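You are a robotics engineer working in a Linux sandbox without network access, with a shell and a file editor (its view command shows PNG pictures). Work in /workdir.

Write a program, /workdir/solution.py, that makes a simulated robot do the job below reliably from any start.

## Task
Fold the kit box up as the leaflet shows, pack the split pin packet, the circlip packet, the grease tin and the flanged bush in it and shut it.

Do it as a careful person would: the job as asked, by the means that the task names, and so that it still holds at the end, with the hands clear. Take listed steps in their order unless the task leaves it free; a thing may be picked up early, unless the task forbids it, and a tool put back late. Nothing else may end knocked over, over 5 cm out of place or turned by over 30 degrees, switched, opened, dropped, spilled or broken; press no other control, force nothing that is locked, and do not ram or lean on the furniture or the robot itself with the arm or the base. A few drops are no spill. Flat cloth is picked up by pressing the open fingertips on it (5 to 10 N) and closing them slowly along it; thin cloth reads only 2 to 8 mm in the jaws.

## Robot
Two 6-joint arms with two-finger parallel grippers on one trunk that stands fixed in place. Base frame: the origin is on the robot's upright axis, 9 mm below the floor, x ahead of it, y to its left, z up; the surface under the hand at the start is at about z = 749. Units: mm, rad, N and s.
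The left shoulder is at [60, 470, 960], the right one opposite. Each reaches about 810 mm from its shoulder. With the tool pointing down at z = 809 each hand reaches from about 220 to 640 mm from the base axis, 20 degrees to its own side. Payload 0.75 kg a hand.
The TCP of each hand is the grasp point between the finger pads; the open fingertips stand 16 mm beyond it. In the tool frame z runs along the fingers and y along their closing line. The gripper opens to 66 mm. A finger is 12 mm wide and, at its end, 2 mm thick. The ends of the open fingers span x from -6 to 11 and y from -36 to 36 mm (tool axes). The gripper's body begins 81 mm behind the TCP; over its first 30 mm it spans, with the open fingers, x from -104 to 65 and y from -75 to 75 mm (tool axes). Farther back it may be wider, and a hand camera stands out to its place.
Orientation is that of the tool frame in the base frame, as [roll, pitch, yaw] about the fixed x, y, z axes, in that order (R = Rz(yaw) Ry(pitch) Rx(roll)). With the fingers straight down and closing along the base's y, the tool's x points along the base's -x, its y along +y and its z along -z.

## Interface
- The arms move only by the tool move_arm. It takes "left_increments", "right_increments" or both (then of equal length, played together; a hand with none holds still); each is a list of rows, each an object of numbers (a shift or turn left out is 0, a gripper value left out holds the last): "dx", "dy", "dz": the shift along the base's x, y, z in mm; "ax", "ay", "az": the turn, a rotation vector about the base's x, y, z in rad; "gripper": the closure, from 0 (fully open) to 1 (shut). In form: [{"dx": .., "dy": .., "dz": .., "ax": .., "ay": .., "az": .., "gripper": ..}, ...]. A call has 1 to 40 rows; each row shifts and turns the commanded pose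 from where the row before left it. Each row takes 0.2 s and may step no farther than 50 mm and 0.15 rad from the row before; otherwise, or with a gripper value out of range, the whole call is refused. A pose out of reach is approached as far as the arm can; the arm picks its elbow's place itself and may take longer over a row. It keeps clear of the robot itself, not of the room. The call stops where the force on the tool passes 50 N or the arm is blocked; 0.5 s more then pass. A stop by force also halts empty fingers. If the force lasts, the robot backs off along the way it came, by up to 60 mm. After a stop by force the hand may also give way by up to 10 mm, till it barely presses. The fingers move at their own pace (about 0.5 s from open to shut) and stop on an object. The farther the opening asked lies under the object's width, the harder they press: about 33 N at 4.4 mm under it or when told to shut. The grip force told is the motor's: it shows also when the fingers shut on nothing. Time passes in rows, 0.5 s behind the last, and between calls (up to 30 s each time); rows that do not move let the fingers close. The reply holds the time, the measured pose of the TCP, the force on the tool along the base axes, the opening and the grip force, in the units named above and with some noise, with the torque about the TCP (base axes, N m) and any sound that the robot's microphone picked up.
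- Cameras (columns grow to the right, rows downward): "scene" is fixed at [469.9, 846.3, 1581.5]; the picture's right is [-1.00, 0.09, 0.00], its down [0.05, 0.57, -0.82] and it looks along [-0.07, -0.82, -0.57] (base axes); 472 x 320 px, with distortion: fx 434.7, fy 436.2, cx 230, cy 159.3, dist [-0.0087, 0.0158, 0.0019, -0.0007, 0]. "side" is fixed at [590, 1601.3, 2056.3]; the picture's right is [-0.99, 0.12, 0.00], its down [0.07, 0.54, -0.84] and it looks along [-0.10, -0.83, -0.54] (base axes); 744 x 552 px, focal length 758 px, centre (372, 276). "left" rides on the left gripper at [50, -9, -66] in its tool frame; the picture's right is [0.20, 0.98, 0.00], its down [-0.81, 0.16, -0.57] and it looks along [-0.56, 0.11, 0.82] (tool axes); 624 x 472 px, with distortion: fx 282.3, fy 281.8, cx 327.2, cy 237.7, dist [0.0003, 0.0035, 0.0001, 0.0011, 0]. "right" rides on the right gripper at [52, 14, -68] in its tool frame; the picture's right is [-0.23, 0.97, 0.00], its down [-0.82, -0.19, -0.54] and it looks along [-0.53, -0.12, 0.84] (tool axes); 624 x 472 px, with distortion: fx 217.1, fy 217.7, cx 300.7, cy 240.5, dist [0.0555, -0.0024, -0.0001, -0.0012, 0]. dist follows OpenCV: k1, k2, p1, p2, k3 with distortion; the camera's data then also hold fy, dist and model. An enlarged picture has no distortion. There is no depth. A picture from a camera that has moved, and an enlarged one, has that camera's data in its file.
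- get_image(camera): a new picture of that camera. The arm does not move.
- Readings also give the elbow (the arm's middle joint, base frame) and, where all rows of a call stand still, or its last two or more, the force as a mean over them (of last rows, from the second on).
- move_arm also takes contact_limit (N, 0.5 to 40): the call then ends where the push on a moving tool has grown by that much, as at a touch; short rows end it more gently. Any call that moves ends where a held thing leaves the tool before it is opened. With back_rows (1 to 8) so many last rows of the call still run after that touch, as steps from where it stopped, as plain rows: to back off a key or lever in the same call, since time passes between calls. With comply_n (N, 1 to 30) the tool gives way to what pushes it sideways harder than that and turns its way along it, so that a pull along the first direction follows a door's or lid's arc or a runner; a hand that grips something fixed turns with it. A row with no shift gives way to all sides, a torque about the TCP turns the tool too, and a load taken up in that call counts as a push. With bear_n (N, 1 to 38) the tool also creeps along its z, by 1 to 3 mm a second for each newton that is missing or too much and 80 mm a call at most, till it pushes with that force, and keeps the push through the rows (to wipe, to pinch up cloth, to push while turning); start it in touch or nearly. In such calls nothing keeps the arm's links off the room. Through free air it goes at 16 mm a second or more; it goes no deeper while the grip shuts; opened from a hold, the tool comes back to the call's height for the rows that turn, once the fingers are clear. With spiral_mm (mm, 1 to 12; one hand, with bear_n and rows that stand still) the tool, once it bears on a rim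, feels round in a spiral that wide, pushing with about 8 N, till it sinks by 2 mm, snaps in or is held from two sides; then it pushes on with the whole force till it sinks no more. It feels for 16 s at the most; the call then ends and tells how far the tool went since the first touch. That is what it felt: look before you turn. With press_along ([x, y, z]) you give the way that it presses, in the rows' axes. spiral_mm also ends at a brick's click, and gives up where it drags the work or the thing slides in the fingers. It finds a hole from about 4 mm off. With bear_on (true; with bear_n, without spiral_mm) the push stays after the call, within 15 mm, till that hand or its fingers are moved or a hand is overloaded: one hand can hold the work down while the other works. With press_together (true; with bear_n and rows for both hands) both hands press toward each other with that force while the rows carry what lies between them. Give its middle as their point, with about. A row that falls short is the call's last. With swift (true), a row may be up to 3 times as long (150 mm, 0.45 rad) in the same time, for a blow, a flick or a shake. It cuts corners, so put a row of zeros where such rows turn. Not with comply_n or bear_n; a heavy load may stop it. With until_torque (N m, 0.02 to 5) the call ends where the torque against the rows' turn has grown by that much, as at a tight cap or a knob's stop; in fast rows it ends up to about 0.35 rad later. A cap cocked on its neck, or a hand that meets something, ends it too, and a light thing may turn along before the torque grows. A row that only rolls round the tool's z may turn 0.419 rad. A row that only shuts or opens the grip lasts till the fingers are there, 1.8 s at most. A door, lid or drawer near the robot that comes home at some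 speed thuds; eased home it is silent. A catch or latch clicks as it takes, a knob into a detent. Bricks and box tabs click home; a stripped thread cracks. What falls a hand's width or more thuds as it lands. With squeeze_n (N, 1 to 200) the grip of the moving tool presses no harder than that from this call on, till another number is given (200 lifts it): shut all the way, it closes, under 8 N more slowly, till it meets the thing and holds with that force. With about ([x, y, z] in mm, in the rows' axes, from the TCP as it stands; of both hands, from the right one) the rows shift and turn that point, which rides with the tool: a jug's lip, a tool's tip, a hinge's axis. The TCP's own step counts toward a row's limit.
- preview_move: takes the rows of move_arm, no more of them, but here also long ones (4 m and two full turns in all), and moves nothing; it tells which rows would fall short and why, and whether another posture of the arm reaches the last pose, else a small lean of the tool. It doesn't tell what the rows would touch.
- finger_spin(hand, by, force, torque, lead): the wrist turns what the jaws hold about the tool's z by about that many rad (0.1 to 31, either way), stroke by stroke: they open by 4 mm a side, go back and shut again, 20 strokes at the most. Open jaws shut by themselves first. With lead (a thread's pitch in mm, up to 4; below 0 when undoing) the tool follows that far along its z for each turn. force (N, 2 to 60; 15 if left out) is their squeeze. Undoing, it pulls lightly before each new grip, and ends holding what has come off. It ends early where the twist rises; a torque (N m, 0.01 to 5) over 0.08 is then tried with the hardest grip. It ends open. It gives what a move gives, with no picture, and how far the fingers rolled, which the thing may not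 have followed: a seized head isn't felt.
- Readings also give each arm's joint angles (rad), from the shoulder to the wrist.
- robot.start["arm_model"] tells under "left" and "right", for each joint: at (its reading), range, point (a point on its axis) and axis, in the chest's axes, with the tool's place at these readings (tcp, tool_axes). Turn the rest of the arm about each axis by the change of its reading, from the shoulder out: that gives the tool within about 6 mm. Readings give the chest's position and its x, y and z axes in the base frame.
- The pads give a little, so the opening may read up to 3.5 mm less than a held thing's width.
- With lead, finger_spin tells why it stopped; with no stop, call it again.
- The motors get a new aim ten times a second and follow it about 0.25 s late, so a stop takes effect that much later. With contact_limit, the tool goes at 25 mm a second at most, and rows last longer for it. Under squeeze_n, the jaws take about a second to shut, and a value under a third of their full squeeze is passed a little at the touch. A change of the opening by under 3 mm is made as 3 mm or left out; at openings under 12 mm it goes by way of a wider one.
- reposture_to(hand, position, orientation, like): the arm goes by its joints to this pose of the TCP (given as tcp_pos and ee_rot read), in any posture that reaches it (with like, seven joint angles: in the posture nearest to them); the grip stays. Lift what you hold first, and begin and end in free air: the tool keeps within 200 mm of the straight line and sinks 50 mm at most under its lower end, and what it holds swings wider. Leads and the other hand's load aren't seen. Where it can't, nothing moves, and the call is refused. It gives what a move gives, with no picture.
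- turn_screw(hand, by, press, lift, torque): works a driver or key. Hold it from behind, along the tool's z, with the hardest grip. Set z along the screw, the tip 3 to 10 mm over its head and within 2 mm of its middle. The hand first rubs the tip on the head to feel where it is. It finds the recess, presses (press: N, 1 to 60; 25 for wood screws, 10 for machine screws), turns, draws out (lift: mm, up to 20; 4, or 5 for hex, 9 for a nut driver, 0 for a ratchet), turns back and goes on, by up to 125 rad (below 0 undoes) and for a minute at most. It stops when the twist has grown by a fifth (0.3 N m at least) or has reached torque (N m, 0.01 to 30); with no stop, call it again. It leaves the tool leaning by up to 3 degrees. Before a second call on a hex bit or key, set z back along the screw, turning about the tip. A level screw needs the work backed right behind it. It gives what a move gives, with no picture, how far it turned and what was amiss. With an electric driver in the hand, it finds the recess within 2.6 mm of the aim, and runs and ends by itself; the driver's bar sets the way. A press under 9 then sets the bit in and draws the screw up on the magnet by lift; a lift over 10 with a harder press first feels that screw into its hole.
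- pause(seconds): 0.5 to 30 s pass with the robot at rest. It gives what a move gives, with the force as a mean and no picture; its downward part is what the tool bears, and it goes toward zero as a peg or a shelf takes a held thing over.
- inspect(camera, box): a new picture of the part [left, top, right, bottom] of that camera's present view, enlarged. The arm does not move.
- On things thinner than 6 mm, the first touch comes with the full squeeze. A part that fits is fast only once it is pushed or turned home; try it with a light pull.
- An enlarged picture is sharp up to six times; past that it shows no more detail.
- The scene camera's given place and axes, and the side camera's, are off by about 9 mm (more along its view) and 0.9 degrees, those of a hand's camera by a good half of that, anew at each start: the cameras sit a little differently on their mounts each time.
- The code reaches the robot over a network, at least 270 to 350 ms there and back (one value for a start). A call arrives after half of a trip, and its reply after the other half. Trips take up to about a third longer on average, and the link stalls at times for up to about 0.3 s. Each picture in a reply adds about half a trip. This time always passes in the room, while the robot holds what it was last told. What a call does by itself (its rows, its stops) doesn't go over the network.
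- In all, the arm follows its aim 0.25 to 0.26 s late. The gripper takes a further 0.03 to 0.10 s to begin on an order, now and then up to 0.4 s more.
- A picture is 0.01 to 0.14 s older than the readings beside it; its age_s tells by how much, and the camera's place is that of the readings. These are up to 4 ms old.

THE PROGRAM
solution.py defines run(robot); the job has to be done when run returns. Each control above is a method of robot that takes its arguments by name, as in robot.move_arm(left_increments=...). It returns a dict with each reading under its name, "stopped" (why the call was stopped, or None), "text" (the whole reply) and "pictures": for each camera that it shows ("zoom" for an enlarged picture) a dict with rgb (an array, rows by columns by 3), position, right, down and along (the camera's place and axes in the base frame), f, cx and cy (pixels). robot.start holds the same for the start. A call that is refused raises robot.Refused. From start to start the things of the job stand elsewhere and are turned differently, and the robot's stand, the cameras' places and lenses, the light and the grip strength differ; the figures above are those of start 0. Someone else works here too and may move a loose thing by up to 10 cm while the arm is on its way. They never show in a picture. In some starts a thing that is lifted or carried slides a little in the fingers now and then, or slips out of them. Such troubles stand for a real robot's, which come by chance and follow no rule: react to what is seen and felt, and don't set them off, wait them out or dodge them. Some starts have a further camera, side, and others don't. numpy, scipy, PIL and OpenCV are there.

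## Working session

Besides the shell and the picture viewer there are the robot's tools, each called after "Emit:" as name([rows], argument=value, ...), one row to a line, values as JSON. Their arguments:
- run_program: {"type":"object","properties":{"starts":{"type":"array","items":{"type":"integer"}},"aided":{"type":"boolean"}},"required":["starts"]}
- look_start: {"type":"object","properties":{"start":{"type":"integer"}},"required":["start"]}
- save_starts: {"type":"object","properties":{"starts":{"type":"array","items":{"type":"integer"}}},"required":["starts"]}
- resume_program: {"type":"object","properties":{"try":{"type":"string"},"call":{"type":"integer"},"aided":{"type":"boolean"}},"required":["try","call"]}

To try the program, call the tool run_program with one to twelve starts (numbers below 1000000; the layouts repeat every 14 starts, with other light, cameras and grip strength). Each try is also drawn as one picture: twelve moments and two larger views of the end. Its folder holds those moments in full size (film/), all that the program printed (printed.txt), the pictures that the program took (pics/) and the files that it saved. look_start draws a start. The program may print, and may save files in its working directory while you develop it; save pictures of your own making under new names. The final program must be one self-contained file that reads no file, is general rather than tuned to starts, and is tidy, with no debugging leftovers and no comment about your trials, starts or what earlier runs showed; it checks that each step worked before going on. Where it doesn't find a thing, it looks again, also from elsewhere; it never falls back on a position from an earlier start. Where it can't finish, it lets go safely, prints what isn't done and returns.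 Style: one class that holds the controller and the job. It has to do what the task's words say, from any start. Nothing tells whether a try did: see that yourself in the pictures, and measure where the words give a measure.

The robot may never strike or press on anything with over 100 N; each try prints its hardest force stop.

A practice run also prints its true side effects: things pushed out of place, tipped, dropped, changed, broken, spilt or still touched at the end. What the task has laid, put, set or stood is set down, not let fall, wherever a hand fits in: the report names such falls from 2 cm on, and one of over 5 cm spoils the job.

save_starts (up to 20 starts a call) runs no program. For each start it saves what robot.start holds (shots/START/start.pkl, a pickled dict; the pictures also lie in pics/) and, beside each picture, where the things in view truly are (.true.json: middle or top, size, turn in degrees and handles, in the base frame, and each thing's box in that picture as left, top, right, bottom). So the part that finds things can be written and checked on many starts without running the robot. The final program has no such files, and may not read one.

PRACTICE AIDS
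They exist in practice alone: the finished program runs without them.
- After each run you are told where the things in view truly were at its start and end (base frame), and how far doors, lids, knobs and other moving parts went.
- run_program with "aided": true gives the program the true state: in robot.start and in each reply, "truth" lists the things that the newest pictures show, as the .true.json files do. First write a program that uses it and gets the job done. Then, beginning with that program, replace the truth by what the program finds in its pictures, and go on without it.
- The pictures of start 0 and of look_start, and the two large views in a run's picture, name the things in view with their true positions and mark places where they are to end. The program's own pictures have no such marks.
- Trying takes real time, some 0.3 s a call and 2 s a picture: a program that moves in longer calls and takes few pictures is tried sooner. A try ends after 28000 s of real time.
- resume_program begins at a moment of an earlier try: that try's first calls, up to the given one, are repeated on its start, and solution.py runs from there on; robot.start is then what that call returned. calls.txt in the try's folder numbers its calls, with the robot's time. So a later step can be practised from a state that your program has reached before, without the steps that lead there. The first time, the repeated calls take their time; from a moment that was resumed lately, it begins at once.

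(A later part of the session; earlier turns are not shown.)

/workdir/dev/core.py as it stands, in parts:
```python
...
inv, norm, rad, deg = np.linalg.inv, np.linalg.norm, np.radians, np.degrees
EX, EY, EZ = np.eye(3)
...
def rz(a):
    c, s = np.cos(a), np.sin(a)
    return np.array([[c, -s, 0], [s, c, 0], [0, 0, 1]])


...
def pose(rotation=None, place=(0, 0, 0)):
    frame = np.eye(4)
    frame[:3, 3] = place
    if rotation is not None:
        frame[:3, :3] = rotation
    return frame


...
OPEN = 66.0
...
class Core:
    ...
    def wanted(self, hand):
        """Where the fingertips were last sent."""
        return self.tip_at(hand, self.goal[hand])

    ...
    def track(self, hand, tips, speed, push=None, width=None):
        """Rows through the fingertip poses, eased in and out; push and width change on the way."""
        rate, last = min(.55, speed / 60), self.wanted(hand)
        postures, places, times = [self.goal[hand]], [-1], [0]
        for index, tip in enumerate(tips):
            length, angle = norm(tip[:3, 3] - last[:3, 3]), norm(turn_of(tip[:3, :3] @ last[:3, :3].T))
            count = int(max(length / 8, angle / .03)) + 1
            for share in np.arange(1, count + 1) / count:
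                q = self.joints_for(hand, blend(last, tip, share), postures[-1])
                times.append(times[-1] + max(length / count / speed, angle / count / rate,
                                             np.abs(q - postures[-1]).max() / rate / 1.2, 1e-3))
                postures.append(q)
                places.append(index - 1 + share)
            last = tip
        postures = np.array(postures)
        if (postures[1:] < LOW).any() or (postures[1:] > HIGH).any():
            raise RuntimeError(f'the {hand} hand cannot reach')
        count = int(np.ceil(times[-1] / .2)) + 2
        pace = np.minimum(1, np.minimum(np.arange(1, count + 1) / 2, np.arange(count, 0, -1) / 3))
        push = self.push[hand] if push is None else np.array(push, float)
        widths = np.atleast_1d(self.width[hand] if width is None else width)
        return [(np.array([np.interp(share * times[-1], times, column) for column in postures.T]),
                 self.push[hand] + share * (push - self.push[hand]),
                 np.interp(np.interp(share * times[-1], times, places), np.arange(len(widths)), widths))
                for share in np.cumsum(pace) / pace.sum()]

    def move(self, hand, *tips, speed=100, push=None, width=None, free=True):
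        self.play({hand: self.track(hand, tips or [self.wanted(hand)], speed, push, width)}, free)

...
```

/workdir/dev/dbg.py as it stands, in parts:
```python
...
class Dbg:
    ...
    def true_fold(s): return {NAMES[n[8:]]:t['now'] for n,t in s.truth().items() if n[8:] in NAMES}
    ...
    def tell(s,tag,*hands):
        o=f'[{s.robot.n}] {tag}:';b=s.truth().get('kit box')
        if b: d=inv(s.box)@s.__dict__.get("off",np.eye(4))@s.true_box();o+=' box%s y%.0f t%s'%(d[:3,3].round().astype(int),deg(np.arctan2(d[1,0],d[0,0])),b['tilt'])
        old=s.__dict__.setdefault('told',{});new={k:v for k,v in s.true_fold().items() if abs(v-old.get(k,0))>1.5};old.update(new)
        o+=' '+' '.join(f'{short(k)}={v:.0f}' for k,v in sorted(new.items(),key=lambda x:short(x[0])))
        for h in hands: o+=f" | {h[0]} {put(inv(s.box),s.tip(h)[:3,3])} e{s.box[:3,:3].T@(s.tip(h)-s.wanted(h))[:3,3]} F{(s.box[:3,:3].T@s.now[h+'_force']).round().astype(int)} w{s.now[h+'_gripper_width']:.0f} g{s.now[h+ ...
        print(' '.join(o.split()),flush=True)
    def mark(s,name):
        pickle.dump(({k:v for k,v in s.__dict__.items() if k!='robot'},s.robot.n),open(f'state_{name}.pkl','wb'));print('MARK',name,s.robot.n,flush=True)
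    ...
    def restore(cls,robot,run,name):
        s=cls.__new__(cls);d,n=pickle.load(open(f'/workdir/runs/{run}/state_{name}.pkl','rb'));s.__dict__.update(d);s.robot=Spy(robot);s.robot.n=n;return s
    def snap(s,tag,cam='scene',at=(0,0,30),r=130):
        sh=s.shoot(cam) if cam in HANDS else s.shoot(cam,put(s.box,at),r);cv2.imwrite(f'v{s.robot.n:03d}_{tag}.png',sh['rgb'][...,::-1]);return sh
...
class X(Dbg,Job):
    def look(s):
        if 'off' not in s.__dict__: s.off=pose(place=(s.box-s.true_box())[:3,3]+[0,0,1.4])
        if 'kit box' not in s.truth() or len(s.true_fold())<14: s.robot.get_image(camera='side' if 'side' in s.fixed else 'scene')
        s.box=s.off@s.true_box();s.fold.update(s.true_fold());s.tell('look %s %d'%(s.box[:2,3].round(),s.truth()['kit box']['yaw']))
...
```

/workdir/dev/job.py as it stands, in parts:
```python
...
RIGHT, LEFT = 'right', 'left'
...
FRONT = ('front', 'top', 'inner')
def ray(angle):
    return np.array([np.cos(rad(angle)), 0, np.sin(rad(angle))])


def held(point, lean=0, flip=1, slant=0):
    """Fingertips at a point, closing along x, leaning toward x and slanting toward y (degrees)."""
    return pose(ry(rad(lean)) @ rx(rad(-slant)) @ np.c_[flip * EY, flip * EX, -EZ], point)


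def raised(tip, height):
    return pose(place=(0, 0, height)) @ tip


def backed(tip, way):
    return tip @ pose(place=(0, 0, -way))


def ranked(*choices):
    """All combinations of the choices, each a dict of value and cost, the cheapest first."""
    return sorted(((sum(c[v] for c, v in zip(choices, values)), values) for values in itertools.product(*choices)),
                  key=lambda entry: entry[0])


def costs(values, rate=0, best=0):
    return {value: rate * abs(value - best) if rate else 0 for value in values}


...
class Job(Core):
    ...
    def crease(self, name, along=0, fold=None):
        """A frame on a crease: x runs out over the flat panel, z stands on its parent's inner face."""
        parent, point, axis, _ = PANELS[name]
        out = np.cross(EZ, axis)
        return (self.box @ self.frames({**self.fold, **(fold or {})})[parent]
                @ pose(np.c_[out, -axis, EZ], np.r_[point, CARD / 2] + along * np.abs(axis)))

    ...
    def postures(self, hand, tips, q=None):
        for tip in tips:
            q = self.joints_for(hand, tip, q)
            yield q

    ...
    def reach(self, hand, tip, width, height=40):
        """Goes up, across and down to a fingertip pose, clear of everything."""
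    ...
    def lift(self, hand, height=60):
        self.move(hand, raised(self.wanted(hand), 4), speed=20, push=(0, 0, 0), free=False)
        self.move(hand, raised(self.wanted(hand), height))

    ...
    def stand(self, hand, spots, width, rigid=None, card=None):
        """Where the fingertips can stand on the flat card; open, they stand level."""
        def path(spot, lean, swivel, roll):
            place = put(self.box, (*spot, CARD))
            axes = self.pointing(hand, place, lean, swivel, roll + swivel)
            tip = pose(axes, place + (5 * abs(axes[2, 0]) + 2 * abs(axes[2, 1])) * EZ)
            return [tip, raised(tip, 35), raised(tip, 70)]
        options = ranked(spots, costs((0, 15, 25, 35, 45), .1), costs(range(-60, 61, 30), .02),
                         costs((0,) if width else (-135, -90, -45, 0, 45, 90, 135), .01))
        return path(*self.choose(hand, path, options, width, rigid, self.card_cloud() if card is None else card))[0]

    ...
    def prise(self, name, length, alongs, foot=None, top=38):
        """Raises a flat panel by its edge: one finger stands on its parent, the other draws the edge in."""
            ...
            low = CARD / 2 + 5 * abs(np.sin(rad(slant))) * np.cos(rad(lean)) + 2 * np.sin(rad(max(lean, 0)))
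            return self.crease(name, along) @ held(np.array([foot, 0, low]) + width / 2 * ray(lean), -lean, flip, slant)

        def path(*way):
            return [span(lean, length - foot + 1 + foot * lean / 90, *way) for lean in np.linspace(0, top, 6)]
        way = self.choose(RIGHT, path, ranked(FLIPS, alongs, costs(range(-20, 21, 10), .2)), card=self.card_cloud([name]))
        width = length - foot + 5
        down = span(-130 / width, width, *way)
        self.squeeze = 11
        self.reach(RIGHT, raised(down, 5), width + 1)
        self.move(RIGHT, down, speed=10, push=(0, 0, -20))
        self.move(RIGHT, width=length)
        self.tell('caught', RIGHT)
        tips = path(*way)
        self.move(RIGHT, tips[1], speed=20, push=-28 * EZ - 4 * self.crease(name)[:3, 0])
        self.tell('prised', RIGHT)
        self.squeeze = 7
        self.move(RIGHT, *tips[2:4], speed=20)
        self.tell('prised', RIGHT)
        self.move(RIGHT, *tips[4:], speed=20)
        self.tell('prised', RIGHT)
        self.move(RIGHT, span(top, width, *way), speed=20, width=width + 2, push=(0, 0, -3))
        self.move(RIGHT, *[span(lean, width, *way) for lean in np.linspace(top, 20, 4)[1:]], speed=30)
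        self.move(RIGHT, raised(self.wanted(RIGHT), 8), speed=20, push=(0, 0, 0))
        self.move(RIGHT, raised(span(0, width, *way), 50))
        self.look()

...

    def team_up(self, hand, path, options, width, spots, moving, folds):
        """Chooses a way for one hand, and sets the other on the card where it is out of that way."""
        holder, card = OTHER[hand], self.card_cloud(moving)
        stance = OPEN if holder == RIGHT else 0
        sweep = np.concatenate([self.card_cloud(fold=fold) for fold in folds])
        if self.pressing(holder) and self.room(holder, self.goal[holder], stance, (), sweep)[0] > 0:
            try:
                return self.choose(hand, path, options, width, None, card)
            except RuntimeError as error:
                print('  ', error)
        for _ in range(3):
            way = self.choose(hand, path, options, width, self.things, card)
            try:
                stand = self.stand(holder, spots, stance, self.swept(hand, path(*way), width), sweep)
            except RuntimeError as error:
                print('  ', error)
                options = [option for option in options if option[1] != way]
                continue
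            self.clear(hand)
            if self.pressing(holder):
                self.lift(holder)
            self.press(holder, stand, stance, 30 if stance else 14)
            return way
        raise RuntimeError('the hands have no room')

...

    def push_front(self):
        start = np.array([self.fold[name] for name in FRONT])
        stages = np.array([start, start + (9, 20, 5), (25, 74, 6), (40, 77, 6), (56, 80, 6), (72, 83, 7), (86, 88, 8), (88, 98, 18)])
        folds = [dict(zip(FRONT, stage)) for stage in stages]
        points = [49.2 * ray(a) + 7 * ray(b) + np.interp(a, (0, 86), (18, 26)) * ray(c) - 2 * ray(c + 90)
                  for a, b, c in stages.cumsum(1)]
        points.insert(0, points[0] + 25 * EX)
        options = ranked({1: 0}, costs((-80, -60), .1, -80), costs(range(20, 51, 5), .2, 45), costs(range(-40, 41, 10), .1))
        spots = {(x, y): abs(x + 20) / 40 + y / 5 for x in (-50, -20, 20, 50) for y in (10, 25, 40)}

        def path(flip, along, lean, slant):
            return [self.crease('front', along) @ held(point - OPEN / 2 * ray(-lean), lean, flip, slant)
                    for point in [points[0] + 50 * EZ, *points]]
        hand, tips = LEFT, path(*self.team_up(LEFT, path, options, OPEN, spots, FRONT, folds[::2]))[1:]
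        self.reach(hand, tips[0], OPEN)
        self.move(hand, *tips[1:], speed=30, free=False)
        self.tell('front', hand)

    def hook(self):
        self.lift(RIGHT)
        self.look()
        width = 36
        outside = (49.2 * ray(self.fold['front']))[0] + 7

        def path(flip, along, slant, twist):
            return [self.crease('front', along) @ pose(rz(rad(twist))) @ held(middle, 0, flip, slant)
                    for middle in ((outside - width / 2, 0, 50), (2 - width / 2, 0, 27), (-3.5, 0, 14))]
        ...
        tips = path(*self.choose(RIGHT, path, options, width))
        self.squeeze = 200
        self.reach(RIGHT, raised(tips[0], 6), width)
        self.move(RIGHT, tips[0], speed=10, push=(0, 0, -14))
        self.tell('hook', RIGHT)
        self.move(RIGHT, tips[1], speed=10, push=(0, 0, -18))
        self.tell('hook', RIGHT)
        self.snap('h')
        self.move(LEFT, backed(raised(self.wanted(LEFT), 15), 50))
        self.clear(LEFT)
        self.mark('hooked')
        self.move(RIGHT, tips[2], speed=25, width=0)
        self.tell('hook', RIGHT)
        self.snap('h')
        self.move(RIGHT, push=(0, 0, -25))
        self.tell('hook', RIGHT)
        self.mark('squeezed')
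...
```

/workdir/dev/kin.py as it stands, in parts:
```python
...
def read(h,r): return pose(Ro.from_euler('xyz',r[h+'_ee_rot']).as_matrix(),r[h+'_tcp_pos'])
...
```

Emit:
resume_program(try="035_start2", call=210, aided=true)

```text
start 2: the program ran to its end; ended at 519 s after 12 calls; force stops 0; side effects: none; picture: runs/054_start2/film.png
truly, at the start (base frame, mm): kit box middle [290.0, -85.0, 749.0], turned -145.0 degrees; split pin packet middle [535.0, 150.0, 761.0], turned 52.0 degrees; kit box inside top [291.0, -86.0, 751.0], turned -145.0 degrees; circlip packet middle [494.0, 91.0, 761.0], turned -48.0 degrees; grease tin middle [477.0, 223.0, 760.0], turned 92.0 degrees; flanged bush middle [405.0, 114.0, 760.0], turned 146.0 degrees; kit box back wall middle [345.0, -164.0, 749.0], turned to -0.0 degrees (shut 90.0, open 0.0); kit box left side middle [393.0, -12.0, 749.0], turned to 0.0 degrees (shut 90.0, open 0.0); kit box left back ear middle [448.0, -91.0, 749.0], turned to 0.0 degrees (shut 90.0, open 0.0); kit box front wall middle [234.0, -6.0, 749.0], turned to -0.0 degrees (shut 90.0, open 0.0); kit box left front ear middle [337.0, 67.0, 749.0], turned to -0.0 degrees (shut 90.0, open 0.0); kit box wall top middle [218.0, 17.0, 749.0], turned to -0.0 degrees (shut 90.0, open 0.0); kit box lid middle [397.0, -238.0, 749.0], turned to -0.0 degrees (shut 90.0, open 0.0); kit box right side middle [186.0, -157.0, 749.0], turned to 0.0 degrees (shut 90.0, open 0.0); kit box right back ear middle [242.0, -236.0, 749.0], turned to 0.0 degrees (shut 90.0, open 0.0); kit box left lid wing middle [494.0, -174.0, 749.0], turned to 0.0 degrees (shut 90.0, open 0.0)
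truly, at the end (base frame, mm): kit box middle [388.0, -183.0, 749.0], turned -134.0 degrees; split pin packet middle [535.0, 150.0, 761.0], turned 52.0 degrees; kit box inside top [389.0, -184.0, 751.0], turned -134.0 degrees; circlip packet middle [494.0, 91.0, 761.0], turned -48.0 degrees; grease tin middle [477.0, 223.0, 760.0], turned 92.0 degrees; flanged bush middle [405.0, 114.0, 760.0], turned 146.0 degrees; kit box inner wall middle [279.0, -79.0, 757.0], turned to 9.2 degrees (shut 90.0, open 0.0); kit box wall top middle [298.0, -97.0, 750.0], turned to 7.3 degrees (shut 90.0, open 0.0); kit box front wall middle [318.0, -117.0, 749.0], turned to -0.0 degrees (shut 90.0, open 0.0); kit box left front ear middle [387.0, -77.0, 778.0], turned to 79.0 degrees (shut 90.0, open 0.0); kit box right front ear middle [282.0, -188.0, 778.0], turned to 79.6 degrees (shut 90.0, open 0.0); kit box left side middle [460.0, -107.0, 774.0], turned to 81.9 degrees (shut 90.0, open 0.0); kit box right side middle [315.0, -259.0, 774.0], turned to 81.1 degrees (shut 90.0, open 0.0); kit box left back ear middle [494.0, -177.0, 777.0], turned to 80.4 degrees (shut 90.0, open 0.0); kit box right back ear middle [387.0, -291.0, 778.0], turned to 79.1 degrees (shut 90.0, open 0.0); kit box back wall middle [458.0, -250.0, 749.0], turned to -0.0 degrees (shut 90.0, open 0.0)
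truly, parts that move: kit box back wall turns from 90 (shut) to 0 (open) degrees: -0 at the start, -0 to 0.2 on the way, -0 at the end; kit box left side turns from 90 (shut) to 0 (open) degrees: 0 at the start, 0 to 81.9 on the way, 81.9 at the end; kit box left back ear turns from 90 (shut) to 0 (open) degrees: 0 at the start, 0 to 80.5 on the way, 80.4 at the end; kit box front wall turns from 90 (shut) to 0 (open) degrees: -0 at the start, -1.2 to -0 on the way, -0 at the end; kit box left front ear turns from 90 (shut) to 0 (open) degrees: -0 at the start, -0 to 79 on the way, 79 at the end; kit box wall top turns from 90 (shut) to 0 (open) degrees: -0 at the start, -0 to 25.2 on the way, 7.3 at the end; kit box lid turns from 90 (shut) to 0 (open) degrees: -0 at the start, -0 to -0 on the way, 0 at the end; kit box right side turns from 90 (shut) to 0 (open) degrees: 0 at the start, 0 to 81.1 on the way, 81.1 at the end
  choose r (1, 0, 0) card 11
[214] caught: box[-1 -5 -1] y-0 t0 front=-0 | r [ 3. -147.7 0.4] e[ 3. -0.5 -0.1] F[ 1 0 27] w59 g9
[215] prised: box[-1 -5 -1] y-0 t0 inner=6 top=7 | r [ 2.5 -147.1 5.8] e[ 2.5 -2.5 -1.3] F[ 0 -8 27] w58 g10
[216] prised: box[-4 -2 -1] y2 t0 inner=15 top=19 | r [ 3.5 -141. 14.4] e[ 3.5 -0.1 -2.6] F[-1 -9 30] w57 g6
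[217] prised: box[-4 -1 -1] y2 t0 inner=30 top=25 | r [ 3.5 -134.4 21.4] e[ 3.5 0. -3.5] F[ 2 -10 35] w55 g3
[222] look [ 393. -181.] -134: box[0 0 0] y-0 t0 inner=9 top=7
MARK prised 222
ERROR AssertionError() [('run', 7)]
```

```bash
cd /workdir
python3 - <<'E'
s=open('dev/job.py').read()
s=s.replace("self.squeeze = 11","self.squeeze = 10")
s=s.replace("push=(0, 0, -20))","push=(0, 0, -17))")
s=s.replace("""        self.move(RIGHT, tips[1], speed=20, push=-28 * EZ - 4 * self.crease(name)[:3, 0])
        self.tell('prised', RIGHT)
        self.squeeze = 7
        self.move(RIGHT, *tips[2:4], speed=20)
        self.tell('prised', RIGHT)
        self.move(RIGHT, *tips[4:], speed=20)
        self.tell('prised', RIGHT)
""","""        for self.squeeze, part in ((9, tips[1:2]), (6, tips[2:4]), (4, tips[4:])):
            self.move(RIGHT, *part, speed=20, push=-18 * EZ - 2 * self.crease(name)[:3, 0])
            self.tell('prised', RIGHT)
""")
s=s.replace("costs(range(-60, 61, 30), .02),\n                         costs((0,) if width","costs(range(-90, 91, 30), .02),\n                         costs((0, 180) if width")
s=s.replace("def team_up(self, hand, path, options, width, spots, moving, folds):","def team_up(self, hand, path, options, width, spots, moving, folds, stance=0):")
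s=s.replace("        stance = OPEN if holder == RIGHT else 0\n","")
i=s.index('    def push_front(self):');j=s.index('    def hook(self):')
s=s[:i]+'''    def shove(self, points, stages, spots, stance):
        """The left hand's lower fingertip follows points over the front crease; the right hand holds."""
        def path(flip, along, lean, slant):
            return [self.crease('front', along) @ held(point - OPEN / 2 * ray(-lean), lean, flip, slant)
                    for point in [points[0] + 50 * EZ, *points]]
        options = ranked({1: 0}, costs((-80, -60), .1, -80), costs(range(30, 56, 5), .2, 45), costs(range(-40, 41, 10), .1))
        folds = [dict(zip(FRONT, stage)) for stage in stages]
        tips = path(*self.team_up(LEFT, path, options, OPEN, spots, FRONT, folds, stance))[1:]
        self.reach(LEFT, tips[0], OPEN)
        return tips

    def crease_top(self):
        hinge = 49.2 * EX
        points = [hinge + point for point in ((68, 0, 4), (45, 0, 4), (24, 0, 5), 22 * ray(40), 24 * ray(72), 26 * ray(104))]
        tips = self.shove(points, [(0, 50, 20), (0, 90, 20)], {(x, y): abs(x) / 20 for x in (0, 15) for y in (-88, -94)}, 32)
        self.move(LEFT, *tips[1:3], speed=30, free=False)
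        self.tell('under', LEFT)
        self.move(LEFT, *tips[3:], speed=20, free=False)
        self.tell('top', LEFT)
        self.snap('t', at=(0, -80, 30))
        self.move(LEFT, tips[-2], pose(place=-25 * self.box[:3, 1]) @ tips[-3], speed=30, free=False)
        self.lift(RIGHT)
        self.look()

    def push_front(self):
        start = np.array([self.fold[name] for name in FRONT])
        stages = np.array([start, start + (9, 20, 5)] + [(front, top, 1.5 * start[2] + 6) for front, top in (
            (25, 74), (40, 76), (56, 78), (72, 80), (86, 84), (88, 98))])
        points = [49.2 * ray(a) + 7 * ray(b) + np.interp(a, (0, 86), (18, 26)) * ray(c) - 2 * ray(c + 90)
                  for a, b, c in stages.cumsum(1)]
        spots = {(x, y): abs(x + 20) / 40 + y / 5 for x in (-50, -20, 20, 50) for y in (10, 25, 40)}
        tips = self.shove([points[0] + 25 * EX] + points, stages[::2], spots, OPEN)
        self.move(LEFT, *tips[1:], speed=30, free=False)
        self.tell('front', LEFT)

'''+s[j:]
open('dev/job.py','w').write(s)
E
cat > solution.py <<'E'
import sys;sys.path[:0]=['/workdir/dev']
from dbg import *
@guarded
def run(robot):
    s=X.restore(robot,'035_start2','ears')
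    al=costs((-85,-25,0,25,85),.02)
    s.prise('top',54.1,al,-6,48);s.mark('prised');assert s.fold['top']+s.fold['inner']>10
    s.crease_top();s.mark('inner');assert s.fold['top']>30
    s.push_front();s.mark('pushed');assert s.true_fold()['front']>80
    s.hook();s.mark('rolled')
E
```

```text
(no output)
```

Emit:
resume_program(try="035_start2", call=210, aided=true)

```text
start 2: the program ran to its end; ended at 520 s after 12 calls; force stops 0; side effects: none; picture: runs/055_start2/film.png
truly, at the start (base frame, mm): kit box middle [290.0, -85.0, 749.0], turned -145.0 degrees; split pin packet middle [535.0, 150.0, 761.0], turned 52.0 degrees; kit box inside top [291.0, -86.0, 751.0], turned -145.0 degrees; circlip packet middle [494.0, 91.0, 761.0], turned -48.0 degrees; grease tin middle [477.0, 223.0, 760.0], turned 92.0 degrees; flanged bush middle [405.0, 114.0, 760.0], turned 146.0 degrees; kit box back wall middle [345.0, -164.0, 749.0], turned to -0.0 degrees (shut 90.0, open 0.0); kit box left side middle [393.0, -12.0, 749.0], turned to 0.0 degrees (shut 90.0, open 0.0); kit box left back ear middle [448.0, -91.0, 749.0], turned to 0.0 degrees (shut 90.0, open 0.0); kit box front wall middle [234.0, -6.0, 749.0], turned to -0.0 degrees (shut 90.0, open 0.0); kit box left front ear middle [337.0, 67.0, 749.0], turned to -0.0 degrees (shut 90.0, open 0.0); kit box wall top middle [218.0, 17.0, 749.0], turned to -0.0 degrees (shut 90.0, open 0.0); kit box lid middle [397.0, -238.0, 749.0], turned to -0.0 degrees (shut 90.0, open 0.0); kit box right side middle [186.0, -157.0, 749.0], turned to 0.0 degrees (shut 90.0, open 0.0); kit box right back ear middle [242.0, -236.0, 749.0], turned to 0.0 degrees (shut 90.0, open 0.0); kit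 box left lid wing middle [494.0, -174.0, 749.0], turned to 0.0 degrees (shut 90.0, open 0.0)
truly, at the end (base frame, mm): kit box middle [393.0, -185.0, 750.0], turned -132.0 degrees; split pin packet middle [535.0, 150.0, 761.0], turned 52.0 degrees; kit box inside top [395.0, -186.0, 751.0], turned -132.0 degrees; circlip packet middle [494.0, 91.0, 761.0], turned -48.0 degrees; grease tin middle [477.0, 223.0, 760.0], turned 92.0 degrees; flanged bush middle [405.0, 114.0, 760.0], turned 146.0 degrees; kit box inner wall middle [281.0, -84.0, 754.0], turned to 1.8 degrees (shut 90.0, open 0.0); kit box wall top middle [301.0, -102.0, 750.0], turned to 8.2 degrees (shut 90.0, open 0.0); kit box front wall middle [322.0, -121.0, 750.0], turned to -0.8 degrees (shut 90.0, open 0.0); kit box left front ear middle [389.0, -79.0, 778.0], turned to 78.8 degrees (shut 90.0, open 0.0); kit box right front ear middle [287.0, -193.0, 779.0], turned to 79.4 degrees (shut 90.0, open 0.0); kit box left side middle [464.0, -107.0, 774.0], turned to 81.8 degrees (shut 90.0, open 0.0); kit box right side middle [323.0, -264.0, 774.0], turned to 81.1 degrees (shut 90.0, open 0.0); kit box left back ear middle [500.0, -175.0, 777.0], turned to 80.1 degrees (shut 90.0, open 0.0); kit box right back ear middle [396.0, -293.0, 778.0], turned to 78.7 degrees (shut 90.0, open 0.0); kit box back wall middle [465.0, -249.0, 749.0], turned to 0.0 degrees (shut 90.0, open 0.0)
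truly, parts that move: kit box back wall turns from 90 (shut) to 0 (open) degrees: -0 at the start, -0 to 0.2 on the way, 0 at the end; kit box left side turns from 90 (shut) to 0 (open) degrees: 0 at the start, 0 to 81.9 on the way, 81.8 at the end; kit box left back ear turns from 90 (shut) to 0 (open) degrees: 0 at the start, 0 to 80.5 on the way, 80.1 at the end; kit box front wall turns from 90 (shut) to 0 (open) degrees: -0 at the start, -1 to -0 on the way, -0.8 at the end; kit box left front ear turns from 90 (shut) to 0 (open) degrees: -0 at the start, -0 to 79 on the way, 78.8 at the end; kit box wall top turns from 90 (shut) to 0 (open) degrees: -0 at the start, -0 to 19.6 on the way, 8.2 at the end; kit box lid turns from 90 (shut) to 0 (open) degrees: -0 at the start, -0 to -0 on the way, 0 at the end; kit box right side turns from 90 (shut) to 0 (open) degrees: 0 at the start, 0 to 81.1 on the way, 81.1 at the end
  choose r (1, 0, 0) card 11
[214] caught: box[ 0 -3 -1] y-0 t0 front=-0 | r [ 2.3 -145.8 0.5] e[ 2.3 1.4 -0. ] F[ 1 1 18] w59 g9
[215] prised: box[ 0 -3 -1] y-0 t0 inner=6 top=7 | r [ 2.4 -145.6 6. ] e[ 2.4 -1. -1.1] F[ 0 -5 18] w59 g7
[216] prised: box[-1 -1 -1] y1 t0 inner=15 top=20 | r [ 2.7 -142. 14.8] e[ 2.7 -1.1 -2.2] F[-1 -6 18] w55 g9
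[217] prised: box[-2 5 -1] y1 t0 Ls=82 inner=2 top=7 | r [ 3.8 -136.8 21. ] e[ 3.8 -2.4 -3.9] F[ 0 -6 19] w52 g0
[222] look [ 398. -183.] -132: box[0 0 0] y0 t0
MARK prised 222
ERROR AssertionError() [('run', 7)]
```

```bash
cd /workdir && python3 - <<'E'
s=open('dev/job.py').read()
s=s.replace("self.squeeze = 10","self.squeeze = 11")
s=s.replace("push=(0, 0, -17))","push=(0, 0, -20))")
s=s.replace("""((9, tips[1:2]), (6, tips[2:4]), (4, tips[4:])):
            self.move(RIGHT, *part, speed=20, push=-18 * EZ - 2 *""","""((11, tips[1:2]), (7, tips[2:])):
            self.move(RIGHT, *part, speed=20, push=-28 * EZ - 4 *""")
open('dev/job.py','w').write(s)
E
cat > solution.py <<'E'
import sys;sys.path[:0]=['/workdir/dev']
from dbg import *
@guarded
def run(robot):
    s=X.restore(robot,'054_start2','prised')
    s.crease_top();s.mark('inner');assert s.fold['top']>30
    s.push_front();s.mark('pushed');assert s.true_fold()['front']>80
    s.hook();s.mark('rolled')
E
```

```text
(no output)
```

Emit:
resume_program(try="054_start2", call=222, aided=true)

```text
start 2: the program ran to its end; ended at 554 s after 17 calls; force stops 0; side effects: none; picture: runs/056_start2/film.png
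truly, at the start (base frame, mm): kit box middle [290.0, -85.0, 749.0], turned -145.0 degrees; split pin packet middle [535.0, 150.0, 761.0], turned 52.0 degrees; kit box inside top [291.0, -86.0, 751.0], turned -145.0 degrees; circlip packet middle [494.0, 91.0, 761.0], turned -48.0 degrees; grease tin middle [477.0, 223.0, 760.0], turned 92.0 degrees; flanged bush middle [405.0, 114.0, 760.0], turned 146.0 degrees; kit box back wall middle [345.0, -164.0, 749.0], turned to -0.0 degrees (shut 90.0, open 0.0); kit box left side middle [393.0, -12.0, 749.0], turned to 0.0 degrees (shut 90.0, open 0.0); kit box left back ear middle [448.0, -91.0, 749.0], turned to 0.0 degrees (shut 90.0, open 0.0); kit box front wall middle [234.0, -6.0, 749.0], turned to -0.0 degrees (shut 90.0, open 0.0); kit box left front ear middle [337.0, 67.0, 749.0], turned to -0.0 degrees (shut 90.0, open 0.0); kit box wall top middle [218.0, 17.0, 749.0], turned to -0.0 degrees (shut 90.0, open 0.0); kit box lid middle [397.0, -238.0, 749.0], turned to -0.0 degrees (shut 90.0, open 0.0); kit box right side middle [186.0, -157.0, 749.0], turned to 0.0 degrees (shut 90.0, open 0.0); kit box right back ear middle [242.0, -236.0, 749.0], turned to 0.0 degrees (shut 90.0, open 0.0); kit box left lid wing middle [494.0, -174.0, 749.0], turned to 0.0 degrees (shut 90.0, open 0.0)
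truly, at the end (base frame, mm): kit box middle [389.0, -188.0, 749.0], turned -136.0 degrees; split pin packet middle [535.0, 150.0, 761.0], turned 52.0 degrees; kit box inside top [390.0, -189.0, 751.0], turned -136.0 degrees; circlip packet middle [494.0, 91.0, 761.0], turned -48.0 degrees; grease tin middle [477.0, 223.0, 760.0], turned 92.0 degrees; flanged bush middle [405.0, 114.0, 760.0], turned 146.0 degrees; kit box front wall middle [322.0, -118.0, 749.0], turned to 0.0 degrees (shut 90.0, open 0.0); kit box left front ear middle [393.0, -82.0, 778.0], turned to 79.0 degrees (shut 90.0, open 0.0); kit box wall top middle [303.0, -98.0, 750.0], turned to 11.6 degrees (shut 90.0, open 0.0); kit box inner wall middle [285.0, -80.0, 760.0], turned to 11.7 degrees (shut 90.0, open 0.0); kit box right front ear middle [283.0, -188.0, 778.0], turned to 79.6 degrees (shut 90.0, open 0.0); kit box left side middle [465.0, -115.0, 774.0], turned to 81.9 degrees (shut 90.0, open 0.0); kit box right side middle [313.0, -261.0, 774.0], turned to 81.1 degrees (shut 90.0, open 0.0); kit box left back ear middle [496.0, -186.0, 777.0], turned to 80.4 degrees (shut 90.0, open 0.0); kit box right back ear middle [383.0, -295.0, 778.0], turned to 79.1 degrees (shut 90.0, open 0.0); kit box back wall middle [456.0, -257.0, 749.0], turned to -0.1 degrees (shut 90.0, open 0.0)
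truly, parts that move: kit box back wall turns from 90 (shut) to 0 (open) degrees: -0 at the start, -0.2 to 0.2 on the way, -0.1 at the end; kit box left side turns from 90 (shut) to 0 (open) degrees: 0 at the start, 0 to 81.9 on the way, 81.9 at the end; kit box left back ear turns from 90 (shut) to 0 (open) degrees: 0 at the start, 0 to 80.5 on the way, 80.4 at the end; kit box front wall turns from 90 (shut) to 0 (open) degrees: -0 at the start, -1.2 to 0.1 on the way, 0 at the end; kit box left front ear turns from 90 (shut) to 0 (open) degrees: -0 at the start, -0 to 79 on the way, 79 at the end; kit box wall top turns from 90 (shut) to 0 (open) degrees: -0 at the start, -0 to 26.3 on the way, 11.6 at the end; kit box lid turns from 90 (shut) to 0 (open) degrees: -0 at the start, -0 to -0 on the way, 0 at the end; kit box right side turns from 90 (shut) to 0 (open) degrees: 0 at the start, 0 to 81.1 on the way, 81.1 at the end
  choose l (1, -80, 45, -30)  18
  choose r ((0, -88), 35, 90, 0) card 13
[233] under: box[0 0 0] y-0 t0 inner=15 top=13 | l [ -78. -124.6 27.4] e[ 2. -3.3 -2.5] F[-1 -4 2] w66 g0
[234] top: box[3 4 0] y-2 t0 inner=24 top=26 | l [ -79.4 -102.8 34.1] e[ 0.6 -11.7 -15.9] F[ -4 -17 0] w66 g0
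[239] look [ 394. -186.] -136: box[0 0 0] y-0 t0 inner=12 top=12
MARK inner 239
ERROR AssertionError() [('run', 6)]
```

```bash
cd /workdir && python3 - <<'E'
s=open('dev/core.py').read()
i=s.index("        push = self.push[hand] if push is None else np.array(push, float)\n        widths");j=s.index("    def move(self")
s=s[:i]+'''        pushes = np.vstack([self.push[hand], self.push[hand] if push is None else push])
        widths = np.atleast_1d(self.width[hand] if width is None else width)
        rows = []
        for share in np.cumsum(pace) / pace.sum():
            place = np.interp(share * times[-1], times, places)
            stage = share if len(pushes) == 2 else place + 1
            rows.append((np.array([np.interp(share * times[-1], times, column) for column in postures.T]),
                         np.array([np.interp(stage, np.arange(len(pushes)), column) for column in pushes.T]),
                         np.interp(place, np.arange(len(widths)), widths)))
        return rows

'''+s[j:]
open('dev/core.py','w').write(s)
s=open('dev/job.py').read()
s=s.replace("(24, 0, 5), 22 * ray(40), 24 * ray(72), 26 * ray(104))]","(29, 0, 6), 29 * ray(40), 31 * ray(72), 33 * ray(104))]")
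s=s.replace("self.move(LEFT, *tips[3:], speed=20, free=False)","self.move(LEFT, *tips[3:], speed=20, push=[6 * self.crease('front')[:3, :3] @ ray(a) for a in (130, 162, 194)])")
s=s.replace("self.move(LEFT, tips[-2], pose(place=-25 * self.box[:3, 1]) @ tips[-3], speed=30, free=False)","self.move(LEFT, tips[-2], pose(place=-25 * self.box[:3, 1]) @ tips[-3], speed=30, push=(0, 0, 0), free=False)")
open('dev/job.py','w').write(s)
E
```

```text
(no output)
```

Emit:
resume_program(try="054_start2", call=222, aided=true)

```text
start 2: the program ran to its end; ended at 597 s after 32 calls; force stops 0; side effects: kit box is still touched; picture: runs/057_start2/film.png
truly, at the start (base frame, mm): kit box middle [290.0, -85.0, 749.0], turned -145.0 degrees; split pin packet middle [535.0, 150.0, 761.0], turned 52.0 degrees; kit box inside top [291.0, -86.0, 751.0], turned -145.0 degrees; circlip packet middle [494.0, 91.0, 761.0], turned -48.0 degrees; grease tin middle [477.0, 223.0, 760.0], turned 92.0 degrees; flanged bush middle [405.0, 114.0, 760.0], turned 146.0 degrees; kit box back wall middle [345.0, -164.0, 749.0], turned to -0.0 degrees (shut 90.0, open 0.0); kit box left side middle [393.0, -12.0, 749.0], turned to 0.0 degrees (shut 90.0, open 0.0); kit box left back ear middle [448.0, -91.0, 749.0], turned to 0.0 degrees (shut 90.0, open 0.0); kit box front wall middle [234.0, -6.0, 749.0], turned to -0.0 degrees (shut 90.0, open 0.0); kit box left front ear middle [337.0, 67.0, 749.0], turned to -0.0 degrees (shut 90.0, open 0.0); kit box wall top middle [218.0, 17.0, 749.0], turned to -0.0 degrees (shut 90.0, open 0.0); kit box lid middle [397.0, -238.0, 749.0], turned to -0.0 degrees (shut 90.0, open 0.0); kit box right side middle [186.0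, -157.0, 749.0], turned to 0.0 degrees (shut 90.0, open 0.0); kit box right back ear middle [242.0, -236.0, 749.0], turned to 0.0 degrees (shut 90.0, open 0.0); kit box left lid wing middle [494.0, -174.0, 749.0], turned to 0.0 degrees (shut 90.0, open 0.0)
truly, at the end (base frame, mm): kit box middle [388.0, -183.0, 749.0], turned -134.0 degrees; split pin packet middle [535.0, 150.0, 761.0], turned 52.0 degrees; kit box inside top [389.0, -184.0, 751.0], turned -134.0 degrees; circlip packet middle [494.0, 91.0, 761.0], turned -48.0 degrees; grease tin middle [477.0, 223.0, 760.0], turned 92.0 degrees; flanged bush middle [405.0, 114.0, 760.0], turned 146.0 degrees; kit box left side middle [461.0, -107.0, 774.0], turned to 81.8 degrees (shut 90.0, open 0.0); kit box right back ear middle [387.0, -291.0, 778.0], turned to 79.0 degrees (shut 90.0, open 0.0); kit box back wall middle [458.0, -250.0, 749.0], turned to 0.0 degrees (shut 90.0, open 0.0); kit box left front ear middle [388.0, -77.0, 778.0], turned to 79.0 degrees (shut 90.0, open 0.0); kit box right side middle [315.0, -259.0, 774.0], turned to 81.1 degrees (shut 90.0, open 0.0); kit box left back ear middle [495.0, -177.0, 777.0], turned to 80.4 degrees (shut 90.0, open 0.0); kit box right front ear middle [282.0, -188.0, 778.0], turned to 79.6 degrees (shut 90.0, open 0.0); kit box front wall middle [319.0, -117.0, 749.0], turned to 0.1 degrees (shut 90.0, open 0.0); kit box wall top middle [299.0, -98.0, 752.0], turned to 47.2 degrees (shut 90.0, open 0.0); kit box lid middle [524.0, -313.0, 749.0], turned to -0.0 degrees (shut 90.0, open 0.0)
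truly, parts that move: kit box back wall turns from 90 (shut) to 0 (open) degrees: -0 at the start, -0.1 to -0 on the way, 0 at the end; kit box left side turns from 90 (shut) to 0 (open) degrees: 0 at the start, 0 to 81.9 on the way, 81.8 at the end; kit box left back ear turns from 90 (shut) to 0 (open) degrees: 0 at the start, 0 to 80.4 on the way, 80.4 at the end; kit box front wall turns from 90 (shut) to 0 (open) degrees: -0 at the start, -0 to 0.1 on the way, 0.1 at the end; kit box left front ear turns from 90 (shut) to 0 (open) degrees: -0 at the start, -0 to 79 on the way, 79 at the end; kit box wall top turns from 90 (shut) to 0 (open) degrees: -0 at the start, -0 to 87.9 on the way, 47.2 at the end; kit box lid turns from 90 (shut) to 0 (open) degrees: -0 at the start, -0 to 0.1 on the way, -0 at the end; kit box right side turns from 90 (shut) to 0 (open) degrees: 0 at the start, 0 to 81.1 on the way, 81.1 at the end
  choose l (1, -80, 45, -30)  18
  choose r ((0, -88), 45, 90, 0) thing 14
[234] under: box[0 0 0] y-0 t0 inner=13 top=11 | l [ -78.4 -129.9 28.2] e[ 1.6 -3.5 -2.7] F[ 0 -4 1] w66 g0
[235] top: box[0 0 0] y-0 t0 inner=26 top=88 | l [-85.1 -89. 57.3] e[-5.1 0.4 0.4] F[ 0 -6 2] w66 g0
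[240] look [ 393. -181.] -134: box[0 0 0] y-0 t0 inner=12 top=45
MARK inner 240
  choose l (1, -80, 35, 0) card 6
  choose r ((20, 40), 15, 60, 180)  18
[254] front: box[0 0 0] y-0 t0 Ls=82 top=47 | l [-81.3 -15.6 57. ] e[-1.3 0. -0.8] F[ 0 -1 2] w66 g0
MARK pushed 254
ERROR AssertionError() [('run', 7)]
```

```bash
cd /workdir && python3 - <<'E'
s=open('dev/job.py').read()
s=s.replace("29 * ray(40), 31 * ray(72), 33 * ray(104))]","29 * ray(34), 30 * ray(56), 32 * ray(78))]")
s=s.replace("for a in (130, 162, 194)])","for a in (124, 146, 168)])")
s=s.replace("self.move(LEFT, tips[-2], pose(place=-25 * self.box[:3, 1]) @ tips[-3], speed=30,","self.move(LEFT, tips[-2], pose(place=-15 * self.box[:3, 1]) @ tips[-3], speed=30,")
i=s.index('    def push_front(self):');j=s.index('    def hook(self):')
s=s[:i]+'''    def push_front(self):
        start = np.array([self.fold[name] for name in FRONT])
        stages = np.array([start, start + (6, 17, 5)] + [(front, top, 1.5 * start[2] + 6) for front, top in (
            (20, 58), (38, 60), (56, 61), (72, 62), (88, 64), (90, 78))])
        points = [49.2 * ray(a) + 7 * ray(b) + np.interp(a, (0, 86), (20, 26)) * ray(c) - 2 * ray(c + 90)
                  for a, b, c in stages.cumsum(1)]
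        spots = {(x, y): abs(x + 20) / 40 + y / 5 for x in (-50, -20, 20, 50) for y in (10, 25, 40)}
        tips = self.shove([points[0] + 40 * EX] + points, stages[::2], spots, OPEN)
        pushes = [force * self.crease('front')[:3, :3] @ ray(stage[0] + 135) for force, stage in zip((0, 2, *[3.5] * 6), stages)]
        self.move(LEFT, *tips[1:4], speed=25, push=pushes[:3])
        self.tell('front', LEFT)
        self.move(LEFT, *tips[4:], speed=30, push=pushes[3:])
        self.tell('front', LEFT)

'''+s[j:]
s=s.replace("self.move(LEFT, backed(raised(self.wanted(LEFT), 15), 50))","self.move(LEFT, backed(raised(self.wanted(LEFT), 15), 50), push=(0, 0, 0))")
open('dev/job.py','w').write(s)
E
sed -i "s/s.fold\['top'\]>30/s.fold['top']>20/" solution.py
```

```text
(no output)
```

Emit:
resume_program(try="054_start2", call=222, aided=true)

```text
start 2: the program ran to its end; ended at 645 s after 58 calls; force stops 0; side effects: kit box front is still touched; kit box inner is still touched; picture: runs/058_start2/film.png
truly, at the start (base frame, mm): kit box middle [290.0, -85.0, 749.0], turned -145.0 degrees; split pin packet middle [535.0, 150.0, 761.0], turned 52.0 degrees; kit box inside top [291.0, -86.0, 751.0], turned -145.0 degrees; circlip packet middle [494.0, 91.0, 761.0], turned -48.0 degrees; grease tin middle [477.0, 223.0, 760.0], turned 92.0 degrees; flanged bush middle [405.0, 114.0, 760.0], turned 146.0 degrees; kit box back wall middle [345.0, -164.0, 749.0], turned to -0.0 degrees (shut 90.0, open 0.0); kit box left side middle [393.0, -12.0, 749.0], turned to 0.0 degrees (shut 90.0, open 0.0); kit box left back ear middle [448.0, -91.0, 749.0], turned to 0.0 degrees (shut 90.0, open 0.0); kit box front wall middle [234.0,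 -6.0, 749.0], turned to -0.0 degrees (shut 90.0, open 0.0); kit box left front ear middle [337.0, 67.0, 749.0], turned to -0.0 degrees (shut 90.0, open 0.0); kit box wall top middle [218.0, 17.0, 749.0], turned to -0.0 degrees (shut 90.0, open 0.0); kit box lid middle [397.0, -238.0, 749.0], turned to -0.0 degrees (shut 90.0, open 0.0); kit box right side middle [186.0, -157.0, 749.0], turned to 0.0 degrees (shut 90.0, open 0.0); kit box right back ear middle [242.0, -236.0, 749.0], turned to 0.0 degrees (shut 90.0, open 0.0); kit box left lid wing middle [494.0, -174.0, 749.0], turned to 0.0 degrees (shut 90.0, open 0.0)
truly, at the end (base frame, mm): kit box middle [392.0, -186.0, 749.0], turned -141.0 degrees; split pin packet middle [535.0, 150.0, 761.0], turned 52.0 degrees; kit box inside top [393.0, -187.0, 751.0], turned -141.0 degrees; circlip packet middle [494.0, 91.0, 761.0], turned -48.0 degrees; grease tin middle [477.0, 223.0, 760.0], turned 92.0 degrees; flanged bush middle [405.0, 114.0, 760.0], turned 146.0 degrees; kit box right front ear middle [293.0, -179.0, 774.0], turned to 89.5 degrees (shut 90.0, open 0.0); kit box right side middle [313.0, -250.0, 774.0], turned to 89.7 degrees (shut 90.0, open 0.0); kit box inner wall middle [357.0, -143.0, 776.0], turned to 61.0 degrees (shut 90.0, open 0.0); kit box front wall middle [347.0, -130.0, 774.0], turned to 88.6 degrees (shut 90.0, open 0.0); kit box wall top middle [349.0, -132.0, 798.0], turned to 94.6 degrees (shut 90.0, open 0.0); kit box right back ear middle [381.0, -290.0, 774.0], turned to 78.8 degrees (shut 90.0, open 0.0); kit box left front ear middle [405.0, -87.0, 774.0], turned to 89.5 degrees (shut 90.0, open 0.0); kit box back wall middle [453.0, -261.0, 749.0], turned to -0.0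 degrees (shut 90.0, open 0.0); kit box left side middle [471.0, -122.0, 774.0], turned to 89.7 degrees (shut 90.0, open 0.0); kit box left back ear middle [496.0, -196.0, 774.0], turned to 80.2 degrees (shut 90.0, open 0.0)
truly, parts that move: kit box back wall turns from 90 (shut) to 0 (open) degrees: -0 at the start, -0.1 to 0.1 on the way, -0 at the end; kit box left side turns from 90 (shut) to 0 (open) degrees: 0 at the start, 0 to 90 on the way, 89.7 at the end; kit box left back ear turns from 90 (shut) to 0 (open) degrees: 0 at the start, 0 to 80.4 on the way, 80.2 at the end; kit box front wall turns from 90 (shut) to 0 (open) degrees: -0 at the start, -0 to 91.1 on the way, 88.6 at the end; kit box left front ear turns from 90 (shut) to 0 (open) degrees: -0 at the start, -0 to 104.4 on the way, 89.5 at the end; kit box wall top turns from 90 (shut) to 0 (open) degrees: -0 at the start, -0 to 98.2 on the way, 94.6 at the end; kit box lid turns from 90 (shut) to 0 (open) degrees: -0 at the start, -0.1 to -0 on the way, -0.1 at the end; kit box right side turns from 90 (shut) to 0 (open) degrees: 0 at the start, 0 to 90 on the way, 89.7 at the end
  choose l (1, -80, 45, -30)  18
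  choose r ((0, -88), 25, 90, 0) thing 12
[233] under: box[0 0 0] y-0 t0 inner=13 top=12 | l [ -78.1 -129.3 28.4] e[ 1.9 -2.9 -2.5] F[ 0 -5 0] w66 g0
[234] top: box[0 0 0] y-0 t0 inner=26 top=56 | l [ -79.3 -106.1 51.3] e[ 0.7 -2.1 -4.8] F[ 1 -8 -4] w66 g1
[239] look [ 393. -181.] -134: box[0 0 0] y-0 t0 inner=12 top=27
MARK inner 239
  choose l (1, -80, 35, 0) limits 10
  choose r ((20, 40), 15, 60, 180)  18
[256] front: box[-5 5 0] y-2 t0 Ls=82 front=17 inner=20 top=48 | l [-78.4 -89.2 67.2] e[1.6 0.7 1.7] F[ 0 -8 0] w66 g0
[257] front: box[-6 6 0] y-2 t0 Lfe=103 Ls=80 Rfe=103 front=88 inner=23 top=56 | l [-77. -6. 80.6] e[ 3. 5.7 12.8] F[ 0 -5 6] w66 g0
MARK pushed 257
[260] look [ 401. -181.] -136: box[0 0 0] y-0 t0
  choose r (-1, 75, 0, -8) thing 8
[267] hook: box[ 3 -1 0] y1 t0 Lfe=104 Ls=88 Rfe=105 Rs=88 front=91 inner=29 top=70 | r [ 77.2 -58.7 50.4] e[ 0.8 3.3 -1.1] F[-4 1 16] w36 g0
[268] hook: box[ 8 -2 0] y2 t0 Lfe=90 Ls=90 Rfe=90 Rs=90 inner=42 top=98 | r [ 87.8 -54.2 20.3] e[10.6 1.5 -8.2] F[-2 1 7] w36 g2
MARK hooked 274
[275] hook: box[7 6 0] y-2 t0 front=89 inner=63 top=96 | r [ 80.3 -59. 18.9] e[4.8 9. 3.4] F[12 6 32] w21 g32
[277] hook: box[6 5 0] y-3 t0 | r [ 79.6 -59.3 18.7] e[4.1 8.8 3.2] F[10 4 38] w21 g32
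MARK squeezed 277
[278] hook: box[5 5 0] y-4 t0 inner=66 top=94 | r [ 76.5 -61.6 18.6] e[1. 6.5 3.1] F[ 7 4 18] w21 g32
[280] hook: box[ 5 -1 0] y-5 t0 inner=61 | r [ 75.9 -65.9 15.4] e[ 0.4 2.1 -0.1] F[2 1 2] w27 g2
MARK rolled 280
```

```bash
cd /workdir && cat > solution.py <<'E'
import sys;sys.path[:0]=['/workdir/dev']
from dbg import *
@guarded
def run(robot):
    s=X.restore(robot,'058_start2','hooked')
    s.look()
    at=lambda p,lean=0: s.crease('front',72)@pose(rz(rad(-8)))@held(p,lean,-1,0)
    s.move(R,at((-17,0,12),-6),speed=10,push=(0,0,-3))
    s.tell('a',R)
    s.move(R,at((-14,0,12),-12),speed=10,push=(0,0,-1))
    s.tell('a',R);s.snap('a')
    s.move(R,at((-2,0,12),-12),speed=25,width=0)
    s.tell('b',R);s.snap('b')
    s.mark('shut')
    s.move(R,push=(0,0,-20))
    s.tell('c',R)
    s.mark('squeezed')
    s.move(R, push=(0, 0, 0), free=False)
    s.move(R, width=30, free=False)
    s.snap('d');s.tell('d',R)
E
```

```text
(no output)
```

Emit:
resume_program(try="058_start2", call=274, aided=true)

```text
start 2: the program ran to its end; ended at 638 s after 1 calls; force stops 0; side effects: kit box front is still touched; kit box inner is still touched; picture: runs/059_start2/film.png
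truly, at the start (base frame, mm): kit box middle [290.0, -85.0, 749.0], turned -145.0 degrees; split pin packet middle [535.0, 150.0, 761.0], turned 52.0 degrees; kit box inside top [291.0, -86.0, 751.0], turned -145.0 degrees; circlip packet middle [494.0, 91.0, 761.0], turned -48.0 degrees; grease tin middle [477.0, 223.0, 760.0], turned 92.0 degrees; flanged bush middle [405.0, 114.0, 760.0], turned 146.0 degrees; kit box back wall middle [345.0, -164.0, 749.0], turned to -0.0 degrees (shut 90.0, open 0.0); kit box left side middle [393.0, -12.0, 749.0], turned to 0.0 degrees (shut 90.0, open 0.0); kit box left back ear middle [448.0, -91.0, 749.0], turned to 0.0 degrees (shut 90.0, open 0.0); kit box front wall middle [234.0, -6.0, 749.0], turned to -0.0 degrees (shut 90.0, open 0.0); kit box left front ear middle [337.0, 67.0, 749.0], turned to -0.0 degrees (shut 90.0, open 0.0); kit box wall top middle [218.0, 17.0, 749.0], turned to -0.0 degrees (shut 90.0, open 0.0); kit box lid middle [397.0, -238.0, 749.0], turned to -0.0 degrees (shut 90.0, open 0.0); kit box right side middle [186.0, -157.0, 749.0], turned to 0.0 degrees (shut 90.0, open 0.0); kit box right back ear middle [242.0, -236.0, 749.0], turned to 0.0 degrees (shut 90.0, open 0.0); kit box left lid wing middle [494.0, -174.0, 749.0], turned to 0.0 degrees (shut 90.0, open 0.0)
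truly, at the end (base frame, mm): kit box middle [389.0, -187.0, 749.0], turned -134.0 degrees; split pin packet middle [535.0, 150.0, 761.0], turned 52.0 degrees; kit box inside top [390.0, -188.0, 751.0], turned -134.0 degrees; circlip packet middle [494.0, 91.0, 761.0], turned -48.0 degrees; grease tin middle [477.0, 223.0, 760.0], turned 92.0 degrees; flanged bush middle [405.0, 114.0, 760.0], turned 146.0 degrees; kit box right front ear middle [290.0, -192.0, 774.0], turned to 90.0 degrees (shut 90.0, open 0.0); kit box right side middle [318.0, -260.0, 774.0], turned to 90.0 degrees (shut 90.0, open 0.0); kit box inner wall middle [353.0, -153.0, 778.0], turned to 42.8 degrees (shut 90.0, open 0.0); kit box wall top middle [340.0, -140.0, 798.0], turned to 98.1 degrees (shut 90.0, open 0.0); kit box front wall middle [337.0, -137.0, 774.0], turned to 90.5 degrees (shut 90.0, open 0.0); kit box right back ear middle [390.0, -292.0, 774.0], turned to 79.0 degrees (shut 90.0, open 0.0); kit box left front ear middle [390.0, -88.0, 774.0], turned to 90.0 degrees (shut 90.0, open 0.0); kit box back wall middle [458.0, -254.0, 749.0], turned to 0.0 degrees (shut 90.0, open 0.0); kit box left side middle [459.0, -114.0, 774.0], turned to 90.0 degrees (shut 90.0, open 0.0); kit box left back ear middle [493.0, -184.0, 774.0], turned to 80.3 degrees (shut 90.0, open 0.0)
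truly, parts that move: kit box back wall turns from 90 (shut) to 0 (open) degrees: -0 at the start, -0.1 to 0.1 on the way, 0 at the end; kit box left side turns from 90 (shut) to 0 (open) degrees: 0 at the start, 0 to 90 on the way, 90 at the end; kit box left back ear turns from 90 (shut) to 0 (open) degrees: 0 at the start, 0 to 80.4 on the way, 80.3 at the end; kit box front wall turns from 90 (shut) to 0 (open) degrees: -0 at the start, -0 to 91.1 on the way, 90.5 at the end; kit box left front ear turns from 90 (shut) to 0 (open) degrees: -0 at the start, -0 to 104.4 on the way, 90 at the end; kit box wall top turns from 90 (shut) to 0 (open) degrees: -0 at the start, -0 to 98.2 on the way, 98.1 at the end; kit box lid turns from 90 (shut) to 0 (open) degrees: -0 at the start, -0.1 to -0 on the way, -0.1 at the end; kit box right side turns from 90 (shut) to 0 (open) degrees: 0 at the start, 0 to 90 on the way, 90 at the end
[275] look [ 394. -185.] -134: box[0 0 0] y-0 t0
ERROR RuntimeError('the right hand cannot reach') [('run', 8), ('move', 306), ('track', 291)]
```

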